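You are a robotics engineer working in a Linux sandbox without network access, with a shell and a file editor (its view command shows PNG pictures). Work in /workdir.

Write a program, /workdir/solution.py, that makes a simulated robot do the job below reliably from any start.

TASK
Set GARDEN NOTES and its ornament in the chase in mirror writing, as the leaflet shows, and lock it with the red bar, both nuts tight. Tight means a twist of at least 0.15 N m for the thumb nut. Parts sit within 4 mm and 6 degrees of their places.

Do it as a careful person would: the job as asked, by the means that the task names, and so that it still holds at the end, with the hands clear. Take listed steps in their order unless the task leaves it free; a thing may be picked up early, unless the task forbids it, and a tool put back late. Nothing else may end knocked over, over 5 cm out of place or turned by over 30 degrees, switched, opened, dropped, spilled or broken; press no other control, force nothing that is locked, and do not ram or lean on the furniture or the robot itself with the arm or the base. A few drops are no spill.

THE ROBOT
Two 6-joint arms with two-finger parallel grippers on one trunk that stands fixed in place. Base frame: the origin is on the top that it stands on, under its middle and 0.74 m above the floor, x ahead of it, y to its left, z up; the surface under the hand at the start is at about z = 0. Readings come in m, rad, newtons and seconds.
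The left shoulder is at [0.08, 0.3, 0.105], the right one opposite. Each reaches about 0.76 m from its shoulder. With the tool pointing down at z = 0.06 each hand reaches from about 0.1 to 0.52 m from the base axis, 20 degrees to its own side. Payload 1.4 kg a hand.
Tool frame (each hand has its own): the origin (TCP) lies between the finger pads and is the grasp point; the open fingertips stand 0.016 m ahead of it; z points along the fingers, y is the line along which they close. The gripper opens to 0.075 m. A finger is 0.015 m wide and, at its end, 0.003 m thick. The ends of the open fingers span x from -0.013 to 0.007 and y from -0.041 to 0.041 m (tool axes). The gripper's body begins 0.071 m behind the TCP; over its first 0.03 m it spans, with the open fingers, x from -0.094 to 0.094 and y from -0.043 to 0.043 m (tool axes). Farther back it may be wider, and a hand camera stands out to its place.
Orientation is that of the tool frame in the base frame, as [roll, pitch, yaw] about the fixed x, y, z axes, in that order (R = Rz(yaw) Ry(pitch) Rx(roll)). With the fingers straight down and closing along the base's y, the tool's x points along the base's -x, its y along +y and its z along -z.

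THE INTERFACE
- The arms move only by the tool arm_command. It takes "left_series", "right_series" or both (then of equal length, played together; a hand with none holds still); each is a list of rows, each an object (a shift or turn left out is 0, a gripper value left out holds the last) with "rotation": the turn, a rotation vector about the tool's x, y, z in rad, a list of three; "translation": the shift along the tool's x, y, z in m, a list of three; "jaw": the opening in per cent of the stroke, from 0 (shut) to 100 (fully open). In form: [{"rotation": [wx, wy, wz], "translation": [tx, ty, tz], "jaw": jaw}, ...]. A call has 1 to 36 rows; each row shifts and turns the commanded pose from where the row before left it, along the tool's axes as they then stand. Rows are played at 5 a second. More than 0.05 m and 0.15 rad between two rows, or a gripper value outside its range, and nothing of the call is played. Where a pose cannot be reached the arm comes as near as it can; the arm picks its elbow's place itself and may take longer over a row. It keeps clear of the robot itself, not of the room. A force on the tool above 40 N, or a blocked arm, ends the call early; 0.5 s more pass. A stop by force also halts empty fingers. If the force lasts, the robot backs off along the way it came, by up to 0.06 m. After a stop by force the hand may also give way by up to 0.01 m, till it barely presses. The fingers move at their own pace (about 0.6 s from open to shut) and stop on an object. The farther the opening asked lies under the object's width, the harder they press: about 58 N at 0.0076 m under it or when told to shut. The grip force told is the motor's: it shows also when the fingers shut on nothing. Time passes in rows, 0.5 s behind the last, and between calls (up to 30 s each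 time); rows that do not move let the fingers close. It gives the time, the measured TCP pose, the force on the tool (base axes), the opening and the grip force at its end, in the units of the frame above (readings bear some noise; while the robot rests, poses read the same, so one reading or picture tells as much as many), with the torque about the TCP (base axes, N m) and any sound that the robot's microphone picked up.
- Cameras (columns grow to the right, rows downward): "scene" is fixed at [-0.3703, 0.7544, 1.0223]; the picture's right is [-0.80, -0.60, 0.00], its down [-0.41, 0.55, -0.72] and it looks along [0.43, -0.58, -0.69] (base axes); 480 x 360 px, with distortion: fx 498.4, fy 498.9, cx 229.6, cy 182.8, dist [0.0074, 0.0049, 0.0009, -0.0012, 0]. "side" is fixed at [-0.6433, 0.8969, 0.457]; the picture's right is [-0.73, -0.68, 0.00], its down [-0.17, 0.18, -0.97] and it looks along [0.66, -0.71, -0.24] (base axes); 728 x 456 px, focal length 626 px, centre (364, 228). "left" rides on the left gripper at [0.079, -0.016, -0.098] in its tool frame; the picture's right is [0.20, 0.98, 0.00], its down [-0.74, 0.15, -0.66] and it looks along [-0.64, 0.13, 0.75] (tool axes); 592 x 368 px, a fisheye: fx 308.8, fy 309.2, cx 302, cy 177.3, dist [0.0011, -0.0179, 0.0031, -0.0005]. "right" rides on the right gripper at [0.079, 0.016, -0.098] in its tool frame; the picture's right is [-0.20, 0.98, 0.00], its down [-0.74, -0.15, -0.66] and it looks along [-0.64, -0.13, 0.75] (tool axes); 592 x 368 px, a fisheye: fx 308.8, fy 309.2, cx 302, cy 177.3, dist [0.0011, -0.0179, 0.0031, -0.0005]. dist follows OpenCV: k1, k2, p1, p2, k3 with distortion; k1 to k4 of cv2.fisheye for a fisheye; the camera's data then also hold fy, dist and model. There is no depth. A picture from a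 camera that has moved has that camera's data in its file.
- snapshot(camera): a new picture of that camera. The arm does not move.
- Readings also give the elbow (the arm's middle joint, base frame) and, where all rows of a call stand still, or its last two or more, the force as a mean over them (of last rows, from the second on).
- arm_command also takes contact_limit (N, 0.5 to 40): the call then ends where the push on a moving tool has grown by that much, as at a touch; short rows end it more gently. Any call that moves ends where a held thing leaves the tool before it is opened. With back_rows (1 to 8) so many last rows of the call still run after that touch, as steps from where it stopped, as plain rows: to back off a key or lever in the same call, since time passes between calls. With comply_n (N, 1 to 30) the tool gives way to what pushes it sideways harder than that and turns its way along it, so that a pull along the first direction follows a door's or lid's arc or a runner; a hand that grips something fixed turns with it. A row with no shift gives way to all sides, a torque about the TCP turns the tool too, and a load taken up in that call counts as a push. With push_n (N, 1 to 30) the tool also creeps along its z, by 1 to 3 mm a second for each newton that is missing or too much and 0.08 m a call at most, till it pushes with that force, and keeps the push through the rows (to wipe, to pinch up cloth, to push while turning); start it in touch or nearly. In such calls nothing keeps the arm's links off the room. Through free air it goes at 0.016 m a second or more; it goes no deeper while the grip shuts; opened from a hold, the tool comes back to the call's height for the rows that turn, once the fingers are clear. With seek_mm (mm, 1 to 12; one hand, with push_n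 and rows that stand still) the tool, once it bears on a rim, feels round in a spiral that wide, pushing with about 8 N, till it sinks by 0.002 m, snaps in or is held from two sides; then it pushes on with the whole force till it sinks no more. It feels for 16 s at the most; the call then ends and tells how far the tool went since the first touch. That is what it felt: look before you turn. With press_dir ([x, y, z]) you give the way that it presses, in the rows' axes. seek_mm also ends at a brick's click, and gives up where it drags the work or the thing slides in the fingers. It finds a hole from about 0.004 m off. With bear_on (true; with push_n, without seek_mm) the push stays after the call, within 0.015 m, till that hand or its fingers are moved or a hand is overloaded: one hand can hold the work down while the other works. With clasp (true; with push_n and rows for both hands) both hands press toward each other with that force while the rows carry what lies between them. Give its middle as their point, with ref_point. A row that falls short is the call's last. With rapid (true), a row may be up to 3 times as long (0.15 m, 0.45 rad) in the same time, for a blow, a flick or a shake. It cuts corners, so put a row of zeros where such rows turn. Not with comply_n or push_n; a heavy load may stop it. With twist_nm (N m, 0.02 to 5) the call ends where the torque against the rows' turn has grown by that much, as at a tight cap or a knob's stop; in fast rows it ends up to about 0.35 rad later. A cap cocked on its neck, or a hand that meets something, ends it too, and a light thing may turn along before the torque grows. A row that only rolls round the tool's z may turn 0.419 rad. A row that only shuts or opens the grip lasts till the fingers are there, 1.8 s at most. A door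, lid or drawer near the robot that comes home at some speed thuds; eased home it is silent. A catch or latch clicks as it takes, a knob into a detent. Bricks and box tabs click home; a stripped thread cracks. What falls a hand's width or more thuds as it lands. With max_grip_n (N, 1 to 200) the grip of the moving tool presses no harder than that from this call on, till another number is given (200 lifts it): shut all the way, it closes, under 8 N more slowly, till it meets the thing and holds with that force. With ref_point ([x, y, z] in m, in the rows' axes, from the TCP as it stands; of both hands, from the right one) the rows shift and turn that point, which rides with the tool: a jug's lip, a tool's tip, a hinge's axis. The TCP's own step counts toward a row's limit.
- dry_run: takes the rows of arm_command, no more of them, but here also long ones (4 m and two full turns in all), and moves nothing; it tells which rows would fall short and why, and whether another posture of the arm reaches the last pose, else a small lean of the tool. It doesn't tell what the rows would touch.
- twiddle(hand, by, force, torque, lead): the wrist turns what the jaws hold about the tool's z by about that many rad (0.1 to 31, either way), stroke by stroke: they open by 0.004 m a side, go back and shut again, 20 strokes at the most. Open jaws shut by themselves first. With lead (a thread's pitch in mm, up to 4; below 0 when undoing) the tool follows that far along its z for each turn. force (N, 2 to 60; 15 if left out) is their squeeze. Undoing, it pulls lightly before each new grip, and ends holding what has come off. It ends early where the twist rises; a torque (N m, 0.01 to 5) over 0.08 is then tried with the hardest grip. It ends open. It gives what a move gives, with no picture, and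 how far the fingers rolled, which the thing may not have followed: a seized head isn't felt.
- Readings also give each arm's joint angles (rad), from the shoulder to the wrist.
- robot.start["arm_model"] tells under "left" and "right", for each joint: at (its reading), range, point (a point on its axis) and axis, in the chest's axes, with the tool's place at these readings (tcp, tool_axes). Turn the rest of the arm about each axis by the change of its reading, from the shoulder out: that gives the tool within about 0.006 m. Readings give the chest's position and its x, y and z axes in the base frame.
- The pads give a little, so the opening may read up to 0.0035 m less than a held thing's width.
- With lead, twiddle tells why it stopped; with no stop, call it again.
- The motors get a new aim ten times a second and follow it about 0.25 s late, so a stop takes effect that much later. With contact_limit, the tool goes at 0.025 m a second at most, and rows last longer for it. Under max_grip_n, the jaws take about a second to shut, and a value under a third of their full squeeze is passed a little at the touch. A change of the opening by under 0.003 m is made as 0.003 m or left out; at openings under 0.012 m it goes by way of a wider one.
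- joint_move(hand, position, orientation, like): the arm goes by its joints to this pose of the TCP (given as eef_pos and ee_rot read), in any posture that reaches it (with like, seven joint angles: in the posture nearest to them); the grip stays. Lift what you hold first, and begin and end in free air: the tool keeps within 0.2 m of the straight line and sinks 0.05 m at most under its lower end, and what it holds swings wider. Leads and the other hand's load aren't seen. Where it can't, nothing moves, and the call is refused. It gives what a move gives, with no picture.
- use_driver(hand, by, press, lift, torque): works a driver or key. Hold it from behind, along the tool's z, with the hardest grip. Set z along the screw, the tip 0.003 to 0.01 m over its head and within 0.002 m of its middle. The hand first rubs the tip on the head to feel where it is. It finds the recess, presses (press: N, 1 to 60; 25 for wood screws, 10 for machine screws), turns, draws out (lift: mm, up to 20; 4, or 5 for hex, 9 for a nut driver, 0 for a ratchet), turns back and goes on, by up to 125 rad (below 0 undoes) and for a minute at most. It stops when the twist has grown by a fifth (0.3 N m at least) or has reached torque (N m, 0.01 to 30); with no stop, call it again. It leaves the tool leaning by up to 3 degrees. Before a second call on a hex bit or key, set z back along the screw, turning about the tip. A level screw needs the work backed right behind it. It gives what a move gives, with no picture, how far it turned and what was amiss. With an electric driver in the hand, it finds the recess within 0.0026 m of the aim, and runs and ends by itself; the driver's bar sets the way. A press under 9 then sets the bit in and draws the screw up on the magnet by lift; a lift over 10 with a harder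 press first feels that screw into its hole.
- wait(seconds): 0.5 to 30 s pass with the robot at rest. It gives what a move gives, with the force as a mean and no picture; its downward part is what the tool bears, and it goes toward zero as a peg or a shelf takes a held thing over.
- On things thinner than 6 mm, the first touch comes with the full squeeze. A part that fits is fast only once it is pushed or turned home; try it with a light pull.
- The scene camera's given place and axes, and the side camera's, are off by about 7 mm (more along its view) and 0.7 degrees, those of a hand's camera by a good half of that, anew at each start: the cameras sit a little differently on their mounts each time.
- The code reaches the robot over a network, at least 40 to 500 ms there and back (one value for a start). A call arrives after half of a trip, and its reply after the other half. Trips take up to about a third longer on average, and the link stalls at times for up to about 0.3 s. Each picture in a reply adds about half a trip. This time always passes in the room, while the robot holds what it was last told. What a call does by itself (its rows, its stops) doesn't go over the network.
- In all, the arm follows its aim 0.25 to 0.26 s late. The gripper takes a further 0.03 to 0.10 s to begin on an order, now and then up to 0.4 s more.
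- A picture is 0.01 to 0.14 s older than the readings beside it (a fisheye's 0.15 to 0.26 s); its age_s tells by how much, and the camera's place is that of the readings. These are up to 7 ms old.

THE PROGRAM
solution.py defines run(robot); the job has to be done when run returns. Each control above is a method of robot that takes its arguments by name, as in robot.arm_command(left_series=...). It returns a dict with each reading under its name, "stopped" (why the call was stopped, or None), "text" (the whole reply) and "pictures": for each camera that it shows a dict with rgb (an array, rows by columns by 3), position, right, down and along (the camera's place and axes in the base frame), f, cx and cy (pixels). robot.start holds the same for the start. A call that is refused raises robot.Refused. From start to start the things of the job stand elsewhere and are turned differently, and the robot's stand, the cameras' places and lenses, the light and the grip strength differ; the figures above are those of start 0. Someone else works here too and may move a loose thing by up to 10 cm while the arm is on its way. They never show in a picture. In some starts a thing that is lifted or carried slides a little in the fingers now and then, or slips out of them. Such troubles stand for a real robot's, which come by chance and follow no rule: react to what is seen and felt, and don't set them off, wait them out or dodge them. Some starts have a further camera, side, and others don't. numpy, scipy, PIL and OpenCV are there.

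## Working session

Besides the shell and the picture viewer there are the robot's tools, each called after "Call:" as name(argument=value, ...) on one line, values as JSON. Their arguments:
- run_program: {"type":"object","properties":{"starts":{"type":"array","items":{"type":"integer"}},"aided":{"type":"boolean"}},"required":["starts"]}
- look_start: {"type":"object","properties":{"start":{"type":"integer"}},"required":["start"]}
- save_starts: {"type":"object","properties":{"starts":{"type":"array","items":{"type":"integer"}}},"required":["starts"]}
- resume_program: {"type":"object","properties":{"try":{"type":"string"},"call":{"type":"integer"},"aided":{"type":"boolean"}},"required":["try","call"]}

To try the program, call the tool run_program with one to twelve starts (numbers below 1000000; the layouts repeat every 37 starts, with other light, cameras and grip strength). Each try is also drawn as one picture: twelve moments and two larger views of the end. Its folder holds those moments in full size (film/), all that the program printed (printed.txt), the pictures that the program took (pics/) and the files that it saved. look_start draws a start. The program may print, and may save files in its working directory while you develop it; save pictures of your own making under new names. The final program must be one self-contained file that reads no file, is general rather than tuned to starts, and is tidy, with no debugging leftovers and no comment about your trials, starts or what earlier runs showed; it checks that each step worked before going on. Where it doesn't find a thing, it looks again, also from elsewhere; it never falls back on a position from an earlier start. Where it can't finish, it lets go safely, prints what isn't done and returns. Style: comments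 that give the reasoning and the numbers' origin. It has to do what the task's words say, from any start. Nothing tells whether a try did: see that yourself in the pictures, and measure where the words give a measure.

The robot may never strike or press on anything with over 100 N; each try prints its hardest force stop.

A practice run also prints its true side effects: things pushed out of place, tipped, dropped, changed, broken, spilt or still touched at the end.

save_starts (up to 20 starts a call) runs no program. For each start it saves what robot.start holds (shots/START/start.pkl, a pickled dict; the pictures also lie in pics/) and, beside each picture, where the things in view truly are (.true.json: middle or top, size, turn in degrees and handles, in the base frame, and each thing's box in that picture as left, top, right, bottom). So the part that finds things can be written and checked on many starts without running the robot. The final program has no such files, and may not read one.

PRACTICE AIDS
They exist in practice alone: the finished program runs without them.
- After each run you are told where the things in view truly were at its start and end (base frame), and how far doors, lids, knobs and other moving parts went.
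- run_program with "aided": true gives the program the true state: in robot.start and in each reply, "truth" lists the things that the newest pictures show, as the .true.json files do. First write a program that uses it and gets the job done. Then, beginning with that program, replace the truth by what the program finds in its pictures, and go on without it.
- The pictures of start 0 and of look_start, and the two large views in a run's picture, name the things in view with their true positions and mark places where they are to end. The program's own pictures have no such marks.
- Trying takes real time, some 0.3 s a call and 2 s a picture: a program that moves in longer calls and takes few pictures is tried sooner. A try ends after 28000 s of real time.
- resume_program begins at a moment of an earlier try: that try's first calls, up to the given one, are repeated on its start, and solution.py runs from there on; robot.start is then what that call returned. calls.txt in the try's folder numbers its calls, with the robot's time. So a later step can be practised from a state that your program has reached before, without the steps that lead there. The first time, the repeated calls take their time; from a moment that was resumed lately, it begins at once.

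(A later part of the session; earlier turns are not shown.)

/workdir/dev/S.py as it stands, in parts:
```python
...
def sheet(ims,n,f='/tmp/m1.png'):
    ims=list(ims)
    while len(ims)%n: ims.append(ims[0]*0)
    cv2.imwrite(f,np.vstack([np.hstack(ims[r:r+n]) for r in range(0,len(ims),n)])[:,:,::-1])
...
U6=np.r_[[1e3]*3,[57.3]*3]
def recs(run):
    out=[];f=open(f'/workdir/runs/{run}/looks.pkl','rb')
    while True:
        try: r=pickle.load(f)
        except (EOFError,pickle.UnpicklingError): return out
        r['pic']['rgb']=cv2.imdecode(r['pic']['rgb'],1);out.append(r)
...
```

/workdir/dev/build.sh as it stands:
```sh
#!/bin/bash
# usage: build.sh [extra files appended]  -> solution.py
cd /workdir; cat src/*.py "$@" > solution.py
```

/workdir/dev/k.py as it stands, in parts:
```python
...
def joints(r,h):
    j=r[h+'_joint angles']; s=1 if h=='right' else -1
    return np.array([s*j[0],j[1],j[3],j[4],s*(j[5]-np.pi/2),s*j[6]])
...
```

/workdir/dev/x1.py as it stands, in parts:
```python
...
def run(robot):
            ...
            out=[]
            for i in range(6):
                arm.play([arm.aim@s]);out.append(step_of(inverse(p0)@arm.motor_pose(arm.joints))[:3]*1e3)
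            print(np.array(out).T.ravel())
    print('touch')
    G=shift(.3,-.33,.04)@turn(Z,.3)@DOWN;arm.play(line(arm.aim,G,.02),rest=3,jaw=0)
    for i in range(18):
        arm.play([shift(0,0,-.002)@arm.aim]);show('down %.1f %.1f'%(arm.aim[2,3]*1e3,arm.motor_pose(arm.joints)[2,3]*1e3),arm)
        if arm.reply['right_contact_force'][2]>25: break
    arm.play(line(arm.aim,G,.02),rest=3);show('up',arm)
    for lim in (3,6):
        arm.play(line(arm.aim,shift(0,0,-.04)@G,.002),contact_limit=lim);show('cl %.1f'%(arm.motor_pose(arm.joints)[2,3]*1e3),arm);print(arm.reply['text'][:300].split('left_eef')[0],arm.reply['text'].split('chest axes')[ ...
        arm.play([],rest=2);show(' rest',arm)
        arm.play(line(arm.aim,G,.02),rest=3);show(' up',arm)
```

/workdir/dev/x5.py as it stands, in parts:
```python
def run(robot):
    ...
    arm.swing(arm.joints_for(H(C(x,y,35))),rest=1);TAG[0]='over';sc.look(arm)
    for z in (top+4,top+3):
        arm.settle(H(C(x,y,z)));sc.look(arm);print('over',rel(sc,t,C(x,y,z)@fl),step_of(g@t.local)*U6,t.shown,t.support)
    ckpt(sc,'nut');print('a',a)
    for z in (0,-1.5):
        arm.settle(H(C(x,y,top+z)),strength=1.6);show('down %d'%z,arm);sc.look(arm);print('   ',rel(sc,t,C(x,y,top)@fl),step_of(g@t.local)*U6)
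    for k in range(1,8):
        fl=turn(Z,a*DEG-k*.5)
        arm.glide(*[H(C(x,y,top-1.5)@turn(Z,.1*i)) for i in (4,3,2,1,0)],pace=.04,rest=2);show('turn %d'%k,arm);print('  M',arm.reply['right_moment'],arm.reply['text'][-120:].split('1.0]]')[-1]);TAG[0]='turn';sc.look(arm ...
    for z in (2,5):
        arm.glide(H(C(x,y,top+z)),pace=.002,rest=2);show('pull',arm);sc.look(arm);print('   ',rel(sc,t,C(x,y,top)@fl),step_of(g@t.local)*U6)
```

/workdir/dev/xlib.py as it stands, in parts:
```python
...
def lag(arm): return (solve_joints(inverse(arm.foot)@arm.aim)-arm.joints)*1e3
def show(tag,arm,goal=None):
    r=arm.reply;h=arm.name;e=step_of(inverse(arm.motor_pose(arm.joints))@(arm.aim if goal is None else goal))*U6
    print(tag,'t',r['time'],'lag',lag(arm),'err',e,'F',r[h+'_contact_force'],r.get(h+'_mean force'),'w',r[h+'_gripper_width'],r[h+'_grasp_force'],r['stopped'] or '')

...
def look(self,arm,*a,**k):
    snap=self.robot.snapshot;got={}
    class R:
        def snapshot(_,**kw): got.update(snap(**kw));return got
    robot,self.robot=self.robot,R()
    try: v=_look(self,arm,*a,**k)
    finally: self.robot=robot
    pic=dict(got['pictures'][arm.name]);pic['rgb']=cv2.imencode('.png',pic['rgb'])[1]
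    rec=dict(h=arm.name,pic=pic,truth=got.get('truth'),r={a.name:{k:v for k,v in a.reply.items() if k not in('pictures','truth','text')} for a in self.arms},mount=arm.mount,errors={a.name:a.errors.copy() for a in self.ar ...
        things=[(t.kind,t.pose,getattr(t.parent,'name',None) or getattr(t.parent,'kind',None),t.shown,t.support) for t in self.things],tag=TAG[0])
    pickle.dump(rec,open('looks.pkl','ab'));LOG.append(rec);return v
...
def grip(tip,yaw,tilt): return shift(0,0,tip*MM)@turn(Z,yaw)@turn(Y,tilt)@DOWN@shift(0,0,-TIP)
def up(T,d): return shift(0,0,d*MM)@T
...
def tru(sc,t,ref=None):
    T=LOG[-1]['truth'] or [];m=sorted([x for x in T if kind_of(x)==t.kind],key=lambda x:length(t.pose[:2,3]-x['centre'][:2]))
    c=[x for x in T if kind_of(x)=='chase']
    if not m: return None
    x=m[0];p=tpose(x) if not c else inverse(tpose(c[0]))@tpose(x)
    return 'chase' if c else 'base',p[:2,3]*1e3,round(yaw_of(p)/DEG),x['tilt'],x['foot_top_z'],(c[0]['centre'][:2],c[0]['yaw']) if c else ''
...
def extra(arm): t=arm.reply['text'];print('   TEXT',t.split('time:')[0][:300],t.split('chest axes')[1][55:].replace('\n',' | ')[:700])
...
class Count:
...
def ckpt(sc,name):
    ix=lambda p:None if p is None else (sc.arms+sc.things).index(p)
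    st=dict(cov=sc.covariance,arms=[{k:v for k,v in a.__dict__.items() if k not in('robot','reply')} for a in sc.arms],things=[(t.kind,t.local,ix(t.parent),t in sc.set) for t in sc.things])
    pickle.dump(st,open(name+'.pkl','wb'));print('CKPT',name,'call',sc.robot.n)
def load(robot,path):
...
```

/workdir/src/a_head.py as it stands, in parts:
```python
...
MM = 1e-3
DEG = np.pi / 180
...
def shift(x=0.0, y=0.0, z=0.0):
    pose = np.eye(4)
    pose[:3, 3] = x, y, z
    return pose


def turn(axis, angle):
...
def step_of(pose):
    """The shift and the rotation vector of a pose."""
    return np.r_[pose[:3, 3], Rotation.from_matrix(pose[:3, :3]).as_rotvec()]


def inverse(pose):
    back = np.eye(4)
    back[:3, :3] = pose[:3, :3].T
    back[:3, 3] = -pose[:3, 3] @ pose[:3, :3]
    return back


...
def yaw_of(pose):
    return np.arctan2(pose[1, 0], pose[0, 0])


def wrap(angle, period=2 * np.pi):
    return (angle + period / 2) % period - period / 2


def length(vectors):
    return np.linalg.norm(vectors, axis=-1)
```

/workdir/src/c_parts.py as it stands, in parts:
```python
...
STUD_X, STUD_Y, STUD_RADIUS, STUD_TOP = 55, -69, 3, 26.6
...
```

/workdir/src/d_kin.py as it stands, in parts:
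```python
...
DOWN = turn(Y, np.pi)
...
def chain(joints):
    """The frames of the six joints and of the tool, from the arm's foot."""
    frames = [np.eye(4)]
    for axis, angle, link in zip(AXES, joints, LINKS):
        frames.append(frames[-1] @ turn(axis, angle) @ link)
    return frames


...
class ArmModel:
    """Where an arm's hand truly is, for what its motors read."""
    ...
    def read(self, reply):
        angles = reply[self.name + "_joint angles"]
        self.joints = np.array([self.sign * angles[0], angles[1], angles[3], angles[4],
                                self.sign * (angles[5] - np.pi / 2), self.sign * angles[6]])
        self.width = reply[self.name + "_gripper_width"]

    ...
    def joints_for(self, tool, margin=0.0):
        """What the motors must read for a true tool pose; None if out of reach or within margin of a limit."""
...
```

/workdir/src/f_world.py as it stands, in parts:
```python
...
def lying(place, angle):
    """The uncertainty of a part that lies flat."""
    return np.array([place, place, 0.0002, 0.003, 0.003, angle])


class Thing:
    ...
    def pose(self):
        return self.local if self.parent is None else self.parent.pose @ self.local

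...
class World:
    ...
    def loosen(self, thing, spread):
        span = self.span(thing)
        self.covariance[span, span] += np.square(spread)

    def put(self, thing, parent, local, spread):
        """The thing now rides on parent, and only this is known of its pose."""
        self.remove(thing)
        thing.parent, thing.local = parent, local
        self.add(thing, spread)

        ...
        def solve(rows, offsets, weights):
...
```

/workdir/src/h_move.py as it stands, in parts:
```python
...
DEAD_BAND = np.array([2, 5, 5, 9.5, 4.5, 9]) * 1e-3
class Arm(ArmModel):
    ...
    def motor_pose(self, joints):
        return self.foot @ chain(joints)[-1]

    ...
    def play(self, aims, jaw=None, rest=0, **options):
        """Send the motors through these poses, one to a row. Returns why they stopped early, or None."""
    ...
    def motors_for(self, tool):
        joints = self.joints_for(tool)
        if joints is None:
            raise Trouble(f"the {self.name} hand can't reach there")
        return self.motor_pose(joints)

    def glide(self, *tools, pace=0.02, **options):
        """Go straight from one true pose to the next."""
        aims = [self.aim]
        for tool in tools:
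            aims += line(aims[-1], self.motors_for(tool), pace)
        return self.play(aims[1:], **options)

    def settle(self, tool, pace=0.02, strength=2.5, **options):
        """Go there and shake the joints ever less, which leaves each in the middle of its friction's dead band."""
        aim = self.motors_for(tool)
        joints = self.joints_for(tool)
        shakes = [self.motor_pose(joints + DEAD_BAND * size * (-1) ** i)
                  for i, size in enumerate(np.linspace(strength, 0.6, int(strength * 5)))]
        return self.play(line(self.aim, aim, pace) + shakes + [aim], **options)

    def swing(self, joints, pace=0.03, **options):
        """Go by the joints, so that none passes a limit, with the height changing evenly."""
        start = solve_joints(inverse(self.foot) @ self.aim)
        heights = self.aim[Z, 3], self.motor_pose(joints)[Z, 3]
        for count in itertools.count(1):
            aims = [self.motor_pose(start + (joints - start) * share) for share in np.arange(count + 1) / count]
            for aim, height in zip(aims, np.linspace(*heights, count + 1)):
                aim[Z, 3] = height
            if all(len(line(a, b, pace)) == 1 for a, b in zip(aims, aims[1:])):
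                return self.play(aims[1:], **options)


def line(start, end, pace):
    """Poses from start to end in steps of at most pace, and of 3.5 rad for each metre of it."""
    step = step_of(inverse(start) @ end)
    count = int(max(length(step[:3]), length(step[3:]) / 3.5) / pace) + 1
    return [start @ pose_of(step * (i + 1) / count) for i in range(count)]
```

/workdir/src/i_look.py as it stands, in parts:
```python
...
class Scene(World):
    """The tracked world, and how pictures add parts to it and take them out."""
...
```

```bash
cd /workdir; cat > /tmp/a.py <<'E'
exec(open('/workdir/dev/S.py').read())
np.set_printoptions(precision=2)
E=[];P=[]
for run in sorted(glob.glob('runs/016_*')):
    D=pickle.load(open(run+'/fric.pkl','rb'))
    for i,x in enumerate(D):
        h=x[0];a=ArmModel(h);r=x[4];T=shift(*r[h+'_eef_pos']);T[:3,:3]=Rotation.from_euler('xyz',r[h+'_ee_rot']).as_matrix()
        F=a.foot@chain(x[5])[-1];G=a.foot@chain(x[2])[-1];E.append(np.r_[(T-F)[:3,3],step_of(inverse(F)@T)[3:]]*1e3)
        if run.endswith('t0') and i<14: print(x[3],'eef',(T-G)[:3,3]*1e3,'J',(F-G)[:3,3]*1e3,(x[2]-x[5])*1e3)
print(np.mean(E,0),np.std(E,0))
R=recs('014_start0');p=R[5]['pic'];print({k:v for k,v in p.items() if k!='rgb'})
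E=[]
for r in R:
    p=r['pic'];x=r['r']['right'];h='right';T=shift(*x[h+'_eef_pos']);T[:3,:3]=Rotation.from_euler('xyz',x[h+'_ee_rot']).as_matrix();a=ArmModel(h);a.read(x);F=a.foot@chain(a.joints)[-1]
    C=shift(*p['position']);C[:3,:3]=Rotation.from_matrix(np.c_[p['right'],p['down'],p['along']]).as_matrix();E.append(np.r_[step_of(inverse(T@a.mount)@C),step_of(inverse(F@a.mount)@C)]*1e3)
print(np.std(E,0))
E
python3 /tmp/a.py
```

```text
[1 1 1 1 1 1] eef [ 2.7  0.8 -0.9] J [ 2.59  0.6  -1.06] [ 0.    0.1  -2.56 13.05  6.8  12.  ]
[-1 -1 -1 -1 -1 -1] eef [-1.7 -0.2 -2.8] J [-1.76 -0.08 -3.09] [ -2.    -8.9   -2.56  -5.95  -7.2  -10.  ]
[ 1 -1  1 -1  1 -1] eef [-0.7  1.4 -1.5] J [-0.74  1.25 -1.71] [  0.   -10.9    6.44  -9.95   3.8  -14.  ]
[-1  1 -1  1 -1  1] eef [ 1.8 -2.2  0.3] J [ 1.56 -1.93  0.08] [ 0.    3.1  -2.56  9.05 -9.2   9.  ]
[0 0 0 0 0 0] eef [ 1.7 -2.1  0.3] J [ 1.56 -1.93  0.08] [ 0.    3.1  -2.56  9.05 -9.2   9.  ]
[2 2 2 2 2 2] eef [-0.9 -1.2 -1.8] J [-1.13 -1.68 -1.62] [ 2.    0.1  -7.56  2.05 -5.2   3.  ]
[2 2 2 2 2 2] eef [0.5 0.  0.7] J [ 0.02 -0.19  0.87] [-2.    0.1   3.44 -2.95 -5.2   0.  ]
[1 1 1 1 1 1] eef [ 3.1  0.6 -0.1] J [ 2.89  0.74 -0.09] [ 2.    0.55  1.34 10.7   8.8   9.  ]
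[-1 -1 -1 -1 -1 -1] eef [-1.4 -0.2 -0.4] J [-1.84 -0.11 -0.42] [ -2.    -4.45  -0.66  -7.3   -5.2  -10.  ]
[ 1 -1  1 -1  1 -1] eef [-1.4  1.6  0.5] J [-1.41  1.73  0.41] [ -2.    -1.45   1.34  -7.3    4.8  -14.  ]
[-1  1 -1  1 -1  1] eef [ 2.4 -1.6 -1.2] J [ 2.48 -1.73 -1.22] [ 0.   -4.45 -0.66 10.7  -7.2  12.  ]
[0 0 0 0 0 0] eef [ 2.2 -1.6 -1.1] J [ 2.   -1.64 -1.14] [ 0.   -4.45 -0.66  8.7  -7.2  10.  ]
[2 2 2 2 2 2] eef [0.8 0.  1. ] J [ 0.99 -0.18  0.97] [-3.   -1.45  5.34 -1.3  -3.2   3.  ]
[2 2 2 2 2 2] eef [ 0.8 -0.1  0.2] J [ 0.54 -0.28  0.27] [ 0.   -3.45  3.34 -1.3  -2.2  -2.  ]
[ 0.03 -0.    0.09 -0.06  0.   -0.05] [0.22 0.2  0.21 0.91 1.   0.99]
{'position': array([ 0.19, -0.13,  0.12]), 'right': array([0.19, 0.98, 0.03]), 'down': array([ 0.7 , -0.15,  0.7 ]), 'along': array([ 0.69, -0.11, -0.71]), 'f': 308.8, 'cx': 302.0, 'cy': 177.3, 'fy': 309.2, 'dist': array([ 0.  , -0.02,  0.  , -0.  ]), 'model': 'fisheye', 'age_s': 0.175}
[0.8  0.6  0.53 0.94 1.1  1.19 0.77 0.62 0.49 1.07 1.36 1.46]
```

```bash
cd /workdir; sed -i 's/DEAD_BAND = .*/DEAD_BAND = np.array([2.5, 6, 5, 9.5, 6.5, 10]) * 1e-3/' src/h_move.py
cat > dev/x7.py <<'E'
def run(robot):
    sc=Scene(robot);out=[];rng=np.random.default_rng(1);arm=sc.arms[0];P=arm.motor_pose
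    for r,yaw,tilt in ((.36,0,0),(.16,20,0),(.24,100,0),(.3,-80,0),(.40,50,20)):
        T0=arm.foot@shift(r,0,.005)@turn(Z,yaw*DEG)@turn(Y,-tilt*DEG)@DOWN;q=arm.joints_for(T0,.04)
        if q is None: print('skip',r);continue
        arm.swing(q)
        for rep in range(3):
          for S in range(4):
            T=shift(*rng.normal(0,.005,3))@T0;q=arm.joints_for(T);E=[];log=lambda:E.append(np.r_[(arm.pose-T)[:3,3],step_of(inverse(T)@arm.pose)[3:]])
            if q is None: continue
            if S==1: arm.glide(T)
            elif S==3:
                arm.play(line(arm.aim,P(q),.02)+[P(q+DEAD_BAND*s*(-1)**i*[1,1,-1,1,1,1]) for i,s in enumerate(np.linspace(2.5,.6,12))]+[P(q)])
            else: arm.settle(T)
            log();aim=q.copy()
            for it in range(4):
                e=q-arm.joints
                if S==0 or S==3:
                    aim+=.4*e;arm.play([P(aim+DEAD_BAND*s*(-1)**i*[1,1,1-2*(S==3),1,1,1]) for i,s in enumerate(np.linspace(1.8,.8,6))]+[P(aim)])
                elif S==1:
                    aim+=e;arm.play([P(aim)])
                else:
                    p=P(arm.joints)[:3,3];J=np.array([(P(arm.joints+1e-4*v)[:3,3]-p)*1e4 for v in np.eye(6)[:3]]).T;d=np.linalg.solve(J,T[:3,3]-p)
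                    old=aim.copy()
                    for j in range(3):
                        if abs(d[j])>.001:
                            lg=(aim[j]-arm.joints[j])*np.sign(d[j]);aim[j]=arm.joints[j]+d[j]+np.sign(d[j])*max(lg,DEAD_BAND[j]*.5)
                    arm.play([P(old+(aim-old)*s) for s in (.5,.8,1)])
                log()
            out.append((S,r,np.array(E)))
    pickle.dump(out,open('fric.pkl','wb'))
E
dev/build.sh dev/xlib.py dev/x7.py
```

```text
(no output)
```

Call:
run_program(starts=[0], aided=true)

```text
start 0: the program ran to its end; ended at 573 s after 305 calls; force stops 0; side effects: none; picture: runs/017_start0/film.png
truly, at the start (base frame, m): type chase middle [0.375, -0.03, 0.013], turned -90.0 degrees; spacing stick middle [0.314, 0.156, 0.007], turned 1.0 degrees; letter g block middle [0.253, -0.224, 0.012], turned -4.0 degrees; letter a block middle [0.477, 0.105, 0.012], turned 167.0 degrees; letter r block middle [0.124, -0.184, 0.012], turned 136.0 degrees; letter d block middle [0.185, 0.041, 0.012], turned -117.0 degrees; letter e block middle [0.271, 0.222, 0.012], turned 113.0 degrees; letter n block middle [0.421, -0.417, 0.012], turned -118.0 degrees; spacing stick middle [0.332, 0.347, 0.007], turned 173.0 degrees; letter n block middle [0.118, -0.011, 0.012], turned 47.0 degrees; letter o block middle [0.497, -0.15, 0.012], turned -58.0 degrees; letter t block middle [0.423, 0.239, 0.012], turned -170.0 degrees; letter e block middle [0.397, -0.163, 0.012], turned -150.0 degrees; letter s block middle [0.123, -0.074, 0.012], turned -45.0 degrees; leaf block middle [0.242, -0.083, 0.012], turned 63.0 degrees; spacing stick middle [0.457, -0.273, 0.007], turned -78.0 degrees
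truly, at the end (base frame, m): type chase middle [0.375, -0.03, 0.013], turned -90.0 degrees; spacing stick middle [0.314, 0.156, 0.007], turned 1.0 degrees; letter g block middle [0.253, -0.224, 0.012], turned -4.0 degrees; letter a block middle [0.477, 0.105, 0.012], turned 167.0 degrees; letter r block middle [0.124, -0.184, 0.012], turned 136.0 degrees; letter d block middle [0.185, 0.041, 0.012], turned -117.0 degrees; letter e block middle [0.271, 0.222, 0.012], turned 113.0 degrees; letter n block middle [0.421, -0.417, 0.012], turned -118.0 degrees; spacing stick middle [0.332, 0.347, 0.007], turned 173.0 degrees; letter n block middle [0.118, -0.011, 0.012], turned 47.0 degrees; letter o block middle [0.497, -0.15, 0.012], turned -58.0 degrees; letter t block middle [0.423, 0.239, 0.012], turned -170.0 degrees; letter e block middle [0.397, -0.163, 0.012], turned -150.0 degrees; letter s block middle [0.123, -0.074, 0.012], turned -45.0 degrees; leaf block middle [0.242, -0.083, 0.012], turned 63.0 degrees; spacing stick middle [0.457, -0.273, 0.007], turned -78.0 degrees
```

```bash
cd /workdir; cat > /tmp/a.py <<'E'
exec(open('/workdir/dev/S.py').read())
np.set_printoptions(precision=2)
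D=sum([pickle.load(open(run+'/fric.pkl','rb')) for run in sorted(glob.glob('runs/017_*'))],[])
for S in range(4):
    E=np.array([e for s,r,e in D if s==S])*U6;lat=length(E[...,:2]);print(S,len(E),'lat rms',np.sqrt((lat**2).mean(0)),'z',np.sqrt((E[...,2]**2).mean(0)),'rot',np.sqrt((length(E[...,3:])**2).mean(0)),'P<.6',(np.minimum.accumulate(lat,1)<.6).mean(0))
E
python3 /tmp/a.py
```

```text
0 15 lat rms [0.99 1.25 0.91 0.92 0.88] z [2.17 1.09 0.73 1.06 0.56] rot [0.39 0.34 0.3  0.29 0.19] P<.6 [0.33 0.53 0.73 0.87 0.93]
1 15 lat rms [2.33 1.03 0.97 1.16 1.35] z [1.55 0.7  0.75 0.76 0.98] rot [0.75 0.31 0.38 0.44 0.39] P<.6 [0.07 0.13 0.47 0.6  0.67]
2 15 lat rms [1.11 1.3  1.51 1.13 1.08] z [1.81 1.25 1.14 0.98 1.13] rot [0.34 0.46 0.48 0.41 0.45] P<.6 [0.2  0.27 0.4  0.4  0.67]
3 15 lat rms [1.11 1.26 1.34 1.09 1.06] z [1.53 1.03 1.01 0.84 0.77] rot [0.37 0.35 0.35 0.34 0.26] P<.6 [0.2  0.33 0.47 0.6  0.73]
```

```bash
cd /workdir; python3 - <<'E'
p='src/h_move.py';s=open(p).read()
i=s.index('    def settle(');j=s.index('    def swing(')
s=s[:i]+'''    def settle(self, tool, within=0.0015, tries=4, strength=2.2, **options):
        """Go there and shake the joints ever less, so that friction leaves them near their aims.

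        They stick about 1 mm off at random all the same; so shake again till the hand is near enough."""
        path = line(self.aim, self.motors_for(tool), 0.02)
        goal = aim = self.joints_for(tool)
        for _ in range(tries):
            path += [self.motor_pose(aim + DEAD_BAND * size * (-1) ** i) for i, size in enumerate(np.linspace(strength, 0.8, 6))]
            stopped = self.play(path + [self.motor_pose(aim)], **options)
            if stopped or length((self.pose - tool)[:3, 3] * [1, 1, 0.7]) < within:
                return stopped
            path, aim, strength = [], aim + 0.4 * (goal - self.joints), min(strength, 1.8)
        return None

'''+s[j:]
open(p,'w').write(s)
E
cat > dev/x6.py <<'E'
def run(robot):
    robot=Count(robot,48);sc=load(robot,'/workdir/runs/014_start0/nut.pkl');arm,left=sc.arms
    ch=[t for t in sc.things if t.kind=='chase'][0];t=[t for t in sc.things if t.parent is arm][0]
    A=lambda h,a:ch.pose@shift(STUD_X*MM,STUD_Y*MM,h*MM)@turn(Z,a)
    H=lambda T:T@inverse(t.local);a0=250*DEG;S=3.5;h=STUD_TOP
    hz=lambda:(inverse(ch.pose)@t.pose)[:3,3]*1e3-[STUD_X,STUD_Y,STUD_TOP]
    arm.settle(H(A(h+1.5,a0)@shift(.002)),within=.0008);sc.look(arm);print(hz())
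    arm.play([],rest=3,push_n=5,seek_mm=3);show('seek',arm);extra(arm);print(hz());sc.look(arm);print(hz(),step_of(inverse(A(h,a0))@t.pose)*U6)
    if hz()[2]>-.8: return
    arm.aim=arm.motor_pose(arm.joints);h+=hz()[2]
    arm.settle(H(A(h-.5,a0)),tries=1);show('again',arm);print(hz())
    g=grip(6,0,0);last=None
    for k in range(16):
        st=arm.glide(*[H(A(h-.5-.8*s,a0-S*s)) for s in np.linspace(0,1,26)[1:]],pace=.042,twist_nm=.2,rest=2)
        r=arm.reply;print(k,'t',r['time'],'h %.1f'%(h-STUD_TOP),hz(),'lag',lag(arm),'F',r['right_contact_force'],'M',r['right_moment'],st and st[:40])
        now=yaw_of(inverse(ch.pose)@t.pose);now=a0-(a0-now+.3)%(2*np.pi)+.3;z=hz()[2]+STUD_TOP
        if st:
            for i in range(1,7):
                arm.glide(H(A(z,now-.02*i)),rest=1);print('   more',lag(arm),arm.reply['right_moment'],'%.3f'%wrap(now-yaw_of(inverse(ch.pose)@t.pose)),hz())
            arm.glide(H(A(z,yaw_of(inverse(ch.pose)@t.pose))))
        arm.play([],jaw=.032,rest=2)
        sc.put(t,ch,shift(STUD_X*MM,STUD_Y*MM,z*MM),[.0003,.0003,.0015,.01,.01,.001]);
        if t not in sc.set: sc.set.append(t)
        sc.loosen(ch,lying(.0005,.005))
        TAG[0]='open';sc.look(arm);print('    seen',hz(),t.shown,'%.2f'%t.support,'turned %.2f'%(a0-now),tru(sc,ch)[-1]);h=hz()[2]+STUD_TOP
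        if st or not t.confirmed: break
        arm.glide(*[A(h+.5,a)@g for a in np.linspace(now,a0,26)[1:]],pace=.042);arm.settle(A(h,a0)@g,strength=1.6)
        arm.play([],jaw=0,rest=2)
        if abs(arm.width-.0216)>.001: print('width',arm.width);break
        sc.put(t,arm,inverse(g),[.001,.0004,.001,.01,.02,.01]);ckpt(sc,'s%d'%k)
    arm.glide(up(arm.pose,40),jaw=.032,rest=1);sc.look(arm);print(hz(),t.support)
E
dev/build.sh dev/xlib.py dev/x6.py
```

```text
(no output)
```

Call:
resume_program(try="014_start0", call=48, aided=true)

```text
start 0: the program ran to its end; ended at 358 s after 103 calls; force stops 0; side effects: none; picture: runs/018_start0/film.png
truly, at the start (base frame, m): type chase middle [0.375, -0.03, 0.013], turned -90.0 degrees; spacing stick middle [0.314, 0.156, 0.007], turned 1.0 degrees; letter g block middle [0.253, -0.224, 0.012], turned -4.0 degrees; letter a block middle [0.477, 0.105, 0.012], turned 167.0 degrees; letter r block middle [0.124, -0.184, 0.012], turned 136.0 degrees; letter d block middle [0.185, 0.041, 0.012], turned -117.0 degrees; letter e block middle [0.271, 0.222, 0.012], turned 113.0 degrees; letter n block middle [0.421, -0.417, 0.012], turned -118.0 degrees; spacing stick middle [0.332, 0.347, 0.007], turned 173.0 degrees; letter n block middle [0.118, -0.011, 0.012], turned 47.0 degrees; letter o block middle [0.497, -0.15, 0.012], turned -58.0 degrees; letter t block middle [0.423, 0.239, 0.012], turned -170.0 degrees; letter e block middle [0.397, -0.163, 0.012], turned -150.0 degrees; letter s block middle [0.123, -0.074, 0.012], turned -45.0 degrees; leaf block middle [0.242, -0.083, 0.012], turned 63.0 degrees; spacing stick middle [0.457, -0.273, 0.007], turned -78.0 degrees
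truly, at the end (base frame, m): type chase middle [0.375, -0.03, 0.013], turned -90.0 degrees; spacing stick middle [0.314, 0.156, 0.007], turned 1.0 degrees; letter g block middle [0.253, -0.224, 0.012], turned -4.0 degrees; letter a block middle [0.477, 0.105, 0.012], turned 167.0 degrees; letter r block middle [0.124, -0.184, 0.012], turned 136.0 degrees; letter d block middle [0.185, 0.041, 0.012], turned -117.0 degrees; letter e block middle [0.271, 0.222, 0.012], turned 113.0 degrees; letter n block middle [0.421, -0.417, 0.012], turned -118.0 degrees; spacing stick middle [0.332, 0.347, 0.007], turned 173.0 degrees; letter n block middle [0.118, -0.011, 0.012], turned 47.0 degrees; letter o block middle [0.497, -0.15, 0.012], turned -58.0 degrees; letter t block middle [0.423, 0.239, 0.012], turned -170.0 degrees; letter e block middle [0.397, -0.163, 0.012], turned -150.0 degrees; letter s block middle [0.123, -0.074, 0.012], turned -45.0 degrees; leaf block middle [0.242, -0.083, 0.012], turned 63.0 degrees; spacing stick middle [0.457, -0.273, 0.007], turned -78.0 degrees
 1.0]]
[ 1.6  1.  -3. ]
[ 0.7  0.1 -2.5] [-0.3  0.6 -2.5  0.9 -1.1 -0.6]
again t 112.3 lag [ 3.8  4.5 -5.7  6.7  3.4 -2.7] err [-0.6 -0.5 -0.1 -0.4  0.1 -0.4] F [-3.9, 3.4, 12.0] None w 0.0214 57.7 
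[ 0.4  0.4 -3.1]
0 t 118.4 h -2.5 [ 2.   0.5 -3.8] lag [ 6.9 -4.1  4.3 -3.   3.3 31.5] F [3.3, 1.0, 7.2] M [-0.21, 0.19, 0.06] None
    seen [-0.  -0.2 -3.6] 36 0.89 turned 3.48 ([0.375, -0.03], -90.0)
CKPT s0 call 65
1 t 142.3 h -3.6 [-0.3 -0.1 -5.9] lag [ 3.5 -8.5  5.   1.7  9.5 35.7] F [-0.3, -0.1, 7.4] M [0.16, -0.12, 0.06] None
    seen [-0.  -0.1 -4.6] 36 0.77 turned 3.47 ([0.375, -0.03], -90.0)
CKPT s1 call 74
2 t 165.8 h -4.6 [-0.4  0.2 -6.3] lag [ 6.  -8.2  6.   1.3 13.7 37.7] F [0.6, -1.1, 5.2] M [0.24, -0.17, 0.06] None
    seen [ 0.  -0.1 -5. ] 36 0.72 turned 3.47 ([0.375, -0.03], -90.0)
CKPT s2 call 83
3 t 189.3 h -5.0 [ 0.4 -0.5 -8.1] lag [ 5.2 -8.6  1.3  3.7 10.9 35.8] F [-0.1, -1.2, 5.6] M [0.27, -0.07, 0.03] None
    seen [ 0. -0. -6.] 36 0.67 turned 3.47 ([0.375, -0.03], -90.0)
CKPT s3 call 92
4 t 213.2 h -6.0 [-0.4 -0.6 -8.8] lag [ 5.  -7.4  0.5  6.7 14.5 40.5] F [0.7, 0.0, 9.2] M [0.12, -0.17, 0.05] None
    seen [ 0.  -0.1 -6.5] 36 0.64 turned 3.46 ([0.375, -0.03], -90.0)
CKPT s4 call 101
5 t 236.4 h -6.5 [-0.7 -0.9 -8.8] lag [  4.5 -11.6   7.6  -2.1  15.6  35.8] F [-3.2, -2.3, 4.4] M [0.18, -0.06, 0.04] None
    seen [ 0.  -0.1 -6.8] 36 0.87 turned 3.47 ([0.375, -0.03], -90.0)
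CKPT s5 call 110
6 t 260.1 h -6.8 [-0.6 -0.4 -9.9] lag [ 4.9 -6.6 -1.6 10.4 14.8 42. ] F [0.2, -1.0, 5.9] M [0.25, -0.18, 0.07] None
    seen [ 0.  -0.  -7.5] 36 0.79 turned 3.46 ([0.375, -0.03], -90.0)
CKPT s6 call 119
7 t 283.5 h -7.5 [ -0.6  -1.  -10.2] lag [ 4.6 -6.2 -1.2  6.3 15.6 33.2] F [0.5, -0.8, 10.2] M [0.08, -0.04, 0.05] None
    seen [ 0.  -0.1 -7.9] 36 0.75 turned 3.47 ([0.375, -0.03], -90.0)
CKPT s7 call 128
8 t 306.9 h -7.9 [ -0.2   0.2 -11. ] lag [ 7.5 -6.9 -1.4  9.9 15.1 37.2] F [1.4, -1.0, 8.3] M [0.12, -0.12, 0.06] None
    seen [ 0.1 -0.1 -8.6] 37 0.73 turned 3.47 ([0.375, -0.03], -90.0)
CKPT s8 call 137
9 t 330.3 h -8.6 [  0.1  -0.9 -11.9] lag [  7.8 -11.5   2.7   2.5  17.9  39.7] F [1.0, -2.1, 10.3] M [0.19, -0.2, 0.04] None
    seen [ 0.   0.  -8.9] 36 0.71 turned 3.47 ([0.375, -0.03], -90.0)
CKPT s9 call 146
10 t 354.3 h -8.9 [  0.3  -0.1 -13.8] lag [  0.3 -12.4   0.5  10.5   2.2  48.4] F [1.7, -0.1, 7.6] M [0.04, -0.08, 0.17] None
    seen [ -0.   -0.  -13.8] 36 0.12 turned 3.45 ([0.375, -0.03], -90.0)
[  0.1   0.  -10.1] 0.7796070385397227
```

```bash
cd /workdir; cut -c1-330 runs/018_start0/printed.txt | head -14
```

```text
[-1.6 -1.4  2.6]
seek t 109.7 lag [ 20.1 -30.5  19.   -7.4  17.9  11. ] err [-3.9  0.6 -5.4  0.7  1.3 -0.5] F [-4.0, 2.6, 9.3] [-1.69, 0.22, 5.64] w 0.0214 57.7 
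   TEXT  1.0]]
[ 1.6  1.  -3. ]
[ 0.7  0.1 -2.5] [-0.3  0.6 -2.5  0.9 -1.1 -0.6]
again t 112.3 lag [ 3.8  4.5 -5.7  6.7  3.4 -2.7] err [-0.6 -0.5 -0.1 -0.4  0.1 -0.4] F [-3.9, 3.4, 12.0] None w 0.0214 57.7 
[ 0.4  0.4 -3.1]
0 t 118.4 h -2.5 [ 2.   0.5 -3.8] lag [ 6.9 -4.1  4.3 -3.   3.3 31.5] F [3.3, 1.0, 7.2] M [-0.21, 0.19, 0.06] None
    seen [-0.  -0.2 -3.6] 36 0.89 turned 3.48 ([0.375, -0.03], -90.0)
CKPT s0 call 65
1 t 142.3 h -3.6 [-0.3 -0.1 -5.9] lag [ 3.5 -8.5  5.   1.7  9.5 35.7] F [-0.3, -0.1, 7.4] M [0.16, -0.12, 0.06] None
    seen [-0.  -0.1 -4.6] 36 0.77 turned 3.47 ([0.375, -0.03], -90.0)
CKPT s1 call 74
2 t 165.8 h -4.6 [-0.4  0.2 -6.3] lag [ 6.  -8.2  6.   1.3 13.7 37.7] F [0.6, -1.1, 5.2] M [0.24, -0.17, 0.06] None
```

```bash
cd /workdir
cat > dev/x6.py <<'E'
def run(robot):
    robot=Count(robot,146);sc=load(robot,'/workdir/runs/018_start0/s9.pkl');arm,left=sc.arms
    ch=[t for t in sc.things if t.kind=='chase'][0];t=[t for t in sc.things if t.parent is arm][0]
    A=lambda h,a:ch.pose@shift(STUD_X*MM,STUD_Y*MM,h*MM)@turn(Z,a)
    H=lambda T:T@inverse(t.local);a0=250*DEG;S=3.5
    hz=lambda:(inverse(ch.pose)@t.pose)[:3,3]*1e3-[STUD_X,STUD_Y,STUD_TOP]
    arm.read(robot.start);show('begin',arm);print(hz());h=STUD_TOP-8
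    def rep(tag,st=None): r=arm.reply;print(tag,'t',r['time'],hz(),'lag',lag(arm),'F',r['right_contact_force'],'M',r['right_moment'],'a %.3f'%((a0-yaw_of(inverse(ch.pose)@t.pose)+.3)%(2*np.pi)-.3),st and st[:90])
    rep('s0',arm.glide(*[H(A(h,a0-s)) for s in np.linspace(0,2.8,21)[1:]],pace=.042,rest=2))
    for s in np.arange(2.85,3.9,.05):
        try: rep('%.2f'%s,arm.glide(H(A(h,a0-s)),rest=1))
        except Trouble: break
        if arm.reply['right_moment'][2]>.45: break
    now=yaw_of(inverse(ch.pose)@t.pose);arm.glide(H(A(h,now)),rest=1);rep('eased');arm.play([],jaw=.032,rest=2);rep('open');g=inverse(t.local)
    sc.look(arm);print(tru(sc,ch)[-1]);h+=25;arm.glide(A(h,now)@g)
    now=a0-3.4
    for tw in ({},dict(twist_nm=.2),{}):
        arm.glide(*[A(h,a)@g for a in np.linspace(now,a0,26)],pace=.042,rest=2);rep('back');arm.settle(A(h,a0)@g,tries=1);rep(' dith')
        arm.glide(*[A(h,a)@g for a in np.linspace(a0,now,26)[1:]],pace=.042,rest=2,**tw);rep('fwd%s'%tw);arm.settle(A(h,now)@g,tries=1);rep(' dith')
    arm.play([],rest=2,push_n=1);print(arm.reply['text'][:200],'...',arm.reply['text'][-300:])
E
dev/build.sh dev/xlib.py dev/x6.py
```

```text
(no output)
```

Call:
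resume_program(try="018_start0", call=146, aided=true)

```text
start 0: the program ran to its end; ended at 432 s after 39 calls; force stops 0; side effects: none; picture: runs/019_start0/film.png
truly, at the start (base frame, m): type chase middle [0.375, -0.03, 0.013], turned -90.0 degrees; spacing stick middle [0.314, 0.156, 0.007], turned 1.0 degrees; letter g block middle [0.253, -0.224, 0.012], turned -4.0 degrees; letter a block middle [0.477, 0.105, 0.012], turned 167.0 degrees; letter r block middle [0.124, -0.184, 0.012], turned 136.0 degrees; letter d block middle [0.185, 0.041, 0.012], turned -117.0 degrees; letter e block middle [0.271, 0.222, 0.012], turned 113.0 degrees; letter n block middle [0.421, -0.417, 0.012], turned -118.0 degrees; spacing stick middle [0.332, 0.347, 0.007], turned 173.0 degrees; letter n block middle [0.118, -0.011, 0.012], turned 47.0 degrees; letter o block middle [0.497, -0.15, 0.012], turned -58.0 degrees; letter t block middle [0.423, 0.239, 0.012], turned -170.0 degrees; letter e block middle [0.397, -0.163, 0.012], turned -150.0 degrees; letter s block middle [0.123, -0.074, 0.012], turned -45.0 degrees; leaf block middle [0.242, -0.083, 0.012], turned 63.0 degrees; spacing stick middle [0.457, -0.273, 0.007], turned -78.0 degrees
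truly, at the end (base frame, m): type chase middle [0.375, -0.03, 0.013], turned -90.0 degrees; spacing stick middle [0.314, 0.156, 0.007], turned 1.0 degrees; letter g block middle [0.253, -0.224, 0.012], turned -4.0 degrees; letter a block middle [0.477, 0.105, 0.012], turned 167.0 degrees; letter r block middle [0.124, -0.184, 0.012], turned 136.0 degrees; letter d block middle [0.185, 0.041, 0.012], turned -117.0 degrees; letter e block middle [0.271, 0.222, 0.012], turned 113.0 degrees; letter n block middle [0.421, -0.417, 0.012], turned -118.0 degrees; spacing stick middle [0.332, 0.347, 0.007], turned 173.0 degrees; letter n block middle [0.118, -0.011, 0.012], turned 47.0 degrees; letter o block middle [0.497, -0.15, 0.012], turned -58.0 degrees; letter t block middle [0.423, 0.239, 0.012], turned -170.0 degrees; letter e block middle [0.397, -0.163, 0.012], turned -150.0 degrees; letter s block middle [0.123, -0.074, 0.012], turned -45.0 degrees; leaf block middle [0.242, -0.083, 0.012], turned 63.0 degrees; spacing stick middle [0.457, -0.273, 0.007], turned -78.0 degrees
4] M [0.08, -0.04, 0.36] a 3.738 None
3.85 t 375.8 [  0.9   1.  -13.2] lag [  4.9 -13.5  -5.4  23.4  -0.   69. ] F [1.2, -0.4, 3.0] M [0.04, -0.05, 0.37] a 3.786 None
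eased t 376.9 [  1.3   1.3 -13.4] lag [  4.9  -5.6 -15.6  23.6  -1.4   3.9] F [-3.9, -2.6, -1.1] M [0.24, -0.09, -0.13] a 3.787 None
open t 378.2 [  1.2   2.1 -13.3] lag [  4.9  -7.6 -12.6  23.6  -3.4   6.9] F [-1.6, -0.7, -0.5] M [0.01, 0.04, -0.04] a 3.784 None
([0.375, -0.03], -90.0)
back t 386.4 [ 1.1  2.3 12.3] lag [  8.  -10.9 -15.8  21.6  -3.4  10.5] F [1.2, 2.2, 1.0] M [0.01, 0.02, -0.02] a -0.002 None
 dith t 388.7 [ 0.6  4.3 13.8] lag [ 10.   -2.9 -20.8  31.6  -7.4  17.5] F [0.3, 0.2, -0.1] M [-0.04, -0.04, -0.03] a -0.008 None
fwd{} t 394.9 [ 3.7  2.4 12.6] lag [  5.3 -10.5 -12.   21.9  -9.6  24.9] F [2.1, 1.7, 0.1] M [-0.04, 0.0, 0.01] a 3.380 None
 dith t 397.2 [ 2.4  3.7 13.8] lag [  5.3  -6.5 -12.   26.9  -8.6  17.9] F [0.9, 0.5, 1.5] M [-0.03, -0.02, 0.02] a 3.387 None
back t 403.5 [ 1.1  1.7 12.2] lag [  5.   -5.9 -22.8  28.6  -5.4   3.5] F [0.0, 1.3, 0.3] M [-0.01, 0.0, -0.04] a 0.001 None
 dith t 405.8 [-0.9  4.4 14. ] lag [  6.   -5.9 -16.8  31.6  -9.4  16.5] F [-0.2, -0.1, -0.2] M [0.0, -0.02, -0.01] a -0.011 None
fwd{'twist_nm': 0.2} t 411.8 [ 3.5  3.1 12.5] lag [  6.3 -13.5  -9.   21.9  -8.6  28.9] F [1.0, 1.1, 1.0] M [-0.04, 0.0, 0.02] a 3.377 None
 dith t 414.1 [ 3.   3.4 13.3] lag [  6.3  -6.5 -14.   26.9  -8.6  16.9] F [0.9, 0.2, -0.1] M [-0.02, -0.01, 0.0] a 3.389 None
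back t 420.5 [ 1.   2.1 12.8] lag [  6.   -3.9 -22.8  28.6  -5.4   9.5] F [2.5, 2.3, -0.2] M [-0.03, 0.01, 0.0] a -0.004 None
 dith t 422.8 [ 0.1  3.7 13.8] lag [  6.   -2.9 -20.8  31.6  -9.4  14.5] F [-0.2, 1.3, 0.3] M [-0.03, 0.0, -0.04] a -0.009 None
fwd{} t 428.9 [ 3.5  2.8 12.6] lag [  5.3 -10.5 -12.   23.9  -9.6  26.9] F [2.4, 1.2, 1.5] M [-0.04, -0.01, 0.05] a 3.378 None
 dith t 431.2 [ 2.5  4.1 14.8] lag [  6.3  -1.5 -14.   28.9  -8.6  16.9] F [-0.3, -0.6, 1.2] M [-0.03, 0.02, 0.02] a 3.390 None
time: 432.3
left_eef_pos: [0.166, 0.2984, 0.1474]
left_ee_rot: [-3.138, 0.04, -3.136]
left_contact_force: [-0.2, 0.5, -0.1]
left_mean force: [-0.05, -0.06, -0.27]
left_moment: [0.02, -0.03, 0.0]
left_ ... 22
right_grasp_force: 0.0
right_joint angles: [0.627, 0.241, 0.0, 1.794, 1.026, 1.599, 1.176]
right_elbow: [0.1269, -0.2509, 0.3611]
right joints allow a turn about the tool's z of: [0.873, -3.316]
chest position: [-0.0, -0.0001, 0.105]
chest axes: [[1.0, 0.0, 0.0], [0.0, 1.0, 0.0], [0.0, 0.0, 1.0]]
```

```bash
cd /workdir; cut -c1-200 runs/019_start0/printed.txt | head -24
```

```text
begin t 347.8 lag [  4.1  -9.2 -20.1  37.3 -12.9  17.9] err [-3.5  0.8 -6.8 -0.2 -0.9  0.8] F [-0.2, -2.0, 0.1] [0.16, -1.87, -0.18] w 0.0216 57.7 
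[  0.2   0.1 -12. ]
s0 t 352.9 [  0.6   0.  -12.8] lag [  3.8 -15.1  -1.3   8.4   9.9  31.9] F [1.6, 0.9, 2.2] M [0.3, 0.03, 0.06] a 2.772 None
2.85 t 354.0 [  0.6   0.3 -12.8] lag [  4.2 -15.4  -1.    9.2  10.   35.3] F [1.2, 0.2, 1.8] M [0.19, -0.04, 0.04] a 2.819 None
2.90 t 355.2 [  0.9   0.6 -13. ] lag [  4.7 -15.   -2.3  11.    8.1  33.8] F [1.1, 0.0, 3.5] M [0.16, 0.03, 0.08] a 2.871 None
2.95 t 356.2 [  1.1   0.4 -13.1] lag [  5.5 -13.8  -4.4  11.7   8.3  28.6] F [1.7, 1.7, 4.4] M [0.09, 0.15, 0.06] a 2.927 None
3.00 t 357.4 [  1.    0.5 -13. ] lag [  5.5 -12.8  -5.1  13.4   8.4  30.5] F [1.9, 0.5, 5.6] M [0.02, 0.06, 0.04] a 2.975 None
3.05 t 358.4 [  1.1   0.5 -13.2] lag [  4.6 -16.1  -1.7  11.1   7.5  40.7] F [-0.7, -0.3, 0.9] M [0.2, -0.11, 0.04] a 3.014 None
3.10 t 359.5 [  1.1   0.6 -13. ] lag [  5.  -15.5  -1.9  11.7   7.7  40.1] F [1.1, 0.9, 1.0] M [0.25, -0.01, 0.04] a 3.065 None
3.15 t 360.6 [  0.6   0.8 -13. ] lag [  4.6 -15.2  -2.   13.3   7.9  38.7] F [2.4, 0.3, 2.8] M [0.21, 0.05, 0.1] a 3.116 None
3.20 t 361.7 [  0.7   0.5 -13.2] lag [  3.5 -15.   -2.9  14.    6.   38.6] F [1.2, 0.2, 2.8] M [0.21, 0.04, 0.08] a 3.165 None
3.25 t 362.8 [  0.7   0.4 -12.9] lag [  3.6 -13.1  -4.6  15.6   6.2  40.7] F [-0.1, -0.2, 1.9] M [0.23, -0.03, 0.11] a 3.213 None
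3.30 t 363.9 [  0.5   0.4 -13. ] lag [  0.9 -13.2  -4.2  16.2   2.4  41. ] F [-2.3, -2.2, -1.1] M [0.31, -0.09, 0.13] a 3.260 None
3.35 t 365.0 [  0.4   0.6 -13.3] lag [  2.6 -15.5  -2.6  15.9   4.6  42.7] F [-1.5, -0.6, -0.5] M [0.15, -0.03, 0.14] a 3.310 None
3.40 t 366.1 [  0.9   0.7 -13.4] lag [  2.5 -12.9  -5.9  18.6   1.8  42.6] F [1.3, -0.6, 1.8] M [0.22, -0.04, 0.16] a 3.360 None
3.45 t 367.2 [  0.6   0.7 -13.4] lag [  3.7 -20.5   2.8  11.3   5.   49.8] F [0.8, 1.6, 1.8] M [0.12, -0.14, 0.17] a 3.404 None
3.50 t 368.3 [  0.3   0.9 -13. ] lag [  2.2 -14.1  -3.4  18.1   2.2  44.3] F [2.0, 0.9, 1.5] M [0.02, 0.04, 0.25] a 3.458 None
3.55 t 369.4 [  0.9   1.1 -13.4] lag [  6.  -19.8   1.4  13.9   5.5  53.1] F [-0.2, 0.9, 2.0] M [0.1, -0.05, 0.24] a 3.503 None
3.60 t 370.5 [  0.9   1.5 -13.2] lag [  4.2 -13.5  -4.8  21.8   0.7  55.3] F [2.0, 0.8, 2.7] M [0.1, -0.04, 0.2] a 3.549 None
3.65 t 371.5 [  0.9   1.4 -13.4] lag [  4.6 -14.3  -5.   21.8   0.9  53.7] F [2.0, 1.3, 3.3] M [0.0, 0.06, 0.3] a 3.601 None
3.70 t 372.6 [  0.6   1.5 -12.9] lag [  4.4 -13.2  -4.2  21.8   1.2  56.5] F [1.9, 0.2, 3.4] M [0.0, 0.03, 0.3] a 3.648 None
3.75 t 373.7 [  0.7   1.2 -12.9] lag [  4.6 -14.   -3.5  20.9   1.4  61.7] F [2.6, 0.4, 3.0] M [0.03, -0.02, 0.34] a 3.693 None
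3.80 t 374.7 [  1.    1.3 -13. ] lag [  5.1 -14.8  -2.9  21.1  -0.3  67.2] F [2.4, 0.2, 2.4] M [0.08, -0.04, 0.36] a 3.738 None
3.85 t 375.8 [  0.9   1.  -13.2] lag [  4.9 -13.5  -5.4  23.4  -0.   69. ] F [1.2, -0.4, 3.0] M [0.04, -0.05, 0.37] a 3.786 None
```

```bash
cd /workdir
cat > /tmp/a.py <<'E'
exec(open('/workdir/dev/S.py').read())
ims=[]
for k in (8,15,20,26,22,16):
    s=pickle.load(open(f'shots/{k}/start.pkl','rb'));im=s['pictures']['scene']['rgb'].copy();cv2.putText(im,str(k),(5,20),0,.7,(255,0,0),2);ims.append(cv2.resize(im,None,fx=1.1,fy=1.1))
    print(k,s['left_eef_pos'],s['right_eef_pos'])
sheet(ims,3)
E
python3 /tmp/a.py; ls shots/8 shots/8/pics
```

```text
8 [0.3899, 0.2192, 0.1305] [0.3994, -0.2968, 0.1309]
15 [0.3895, 0.2186, 0.1306] [0.3995, -0.2966, 0.1309]
20 [0.3892, 0.2188, 0.1304] [0.3995, -0.2967, 0.1307]
26 [0.3895, 0.219, 0.1302] [0.3995, -0.2968, 0.1306]
22 [0.399, 0.2965, 0.1387] [0.1571, -0.5371, 0.1306]
16 [0.3993, 0.2966, 0.1296] [0.3994, -0.2976, 0.1307]
shots/8:
pics
start.pkl

shots/8/pics:
000_left.json
000_left.png
000_left.true.json
000_right.json
000_right.png
000_right.true.json
000_scene.json
000_scene.png
000_scene.true.json
000_side.json
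000_side.png
000_side.true.json
```

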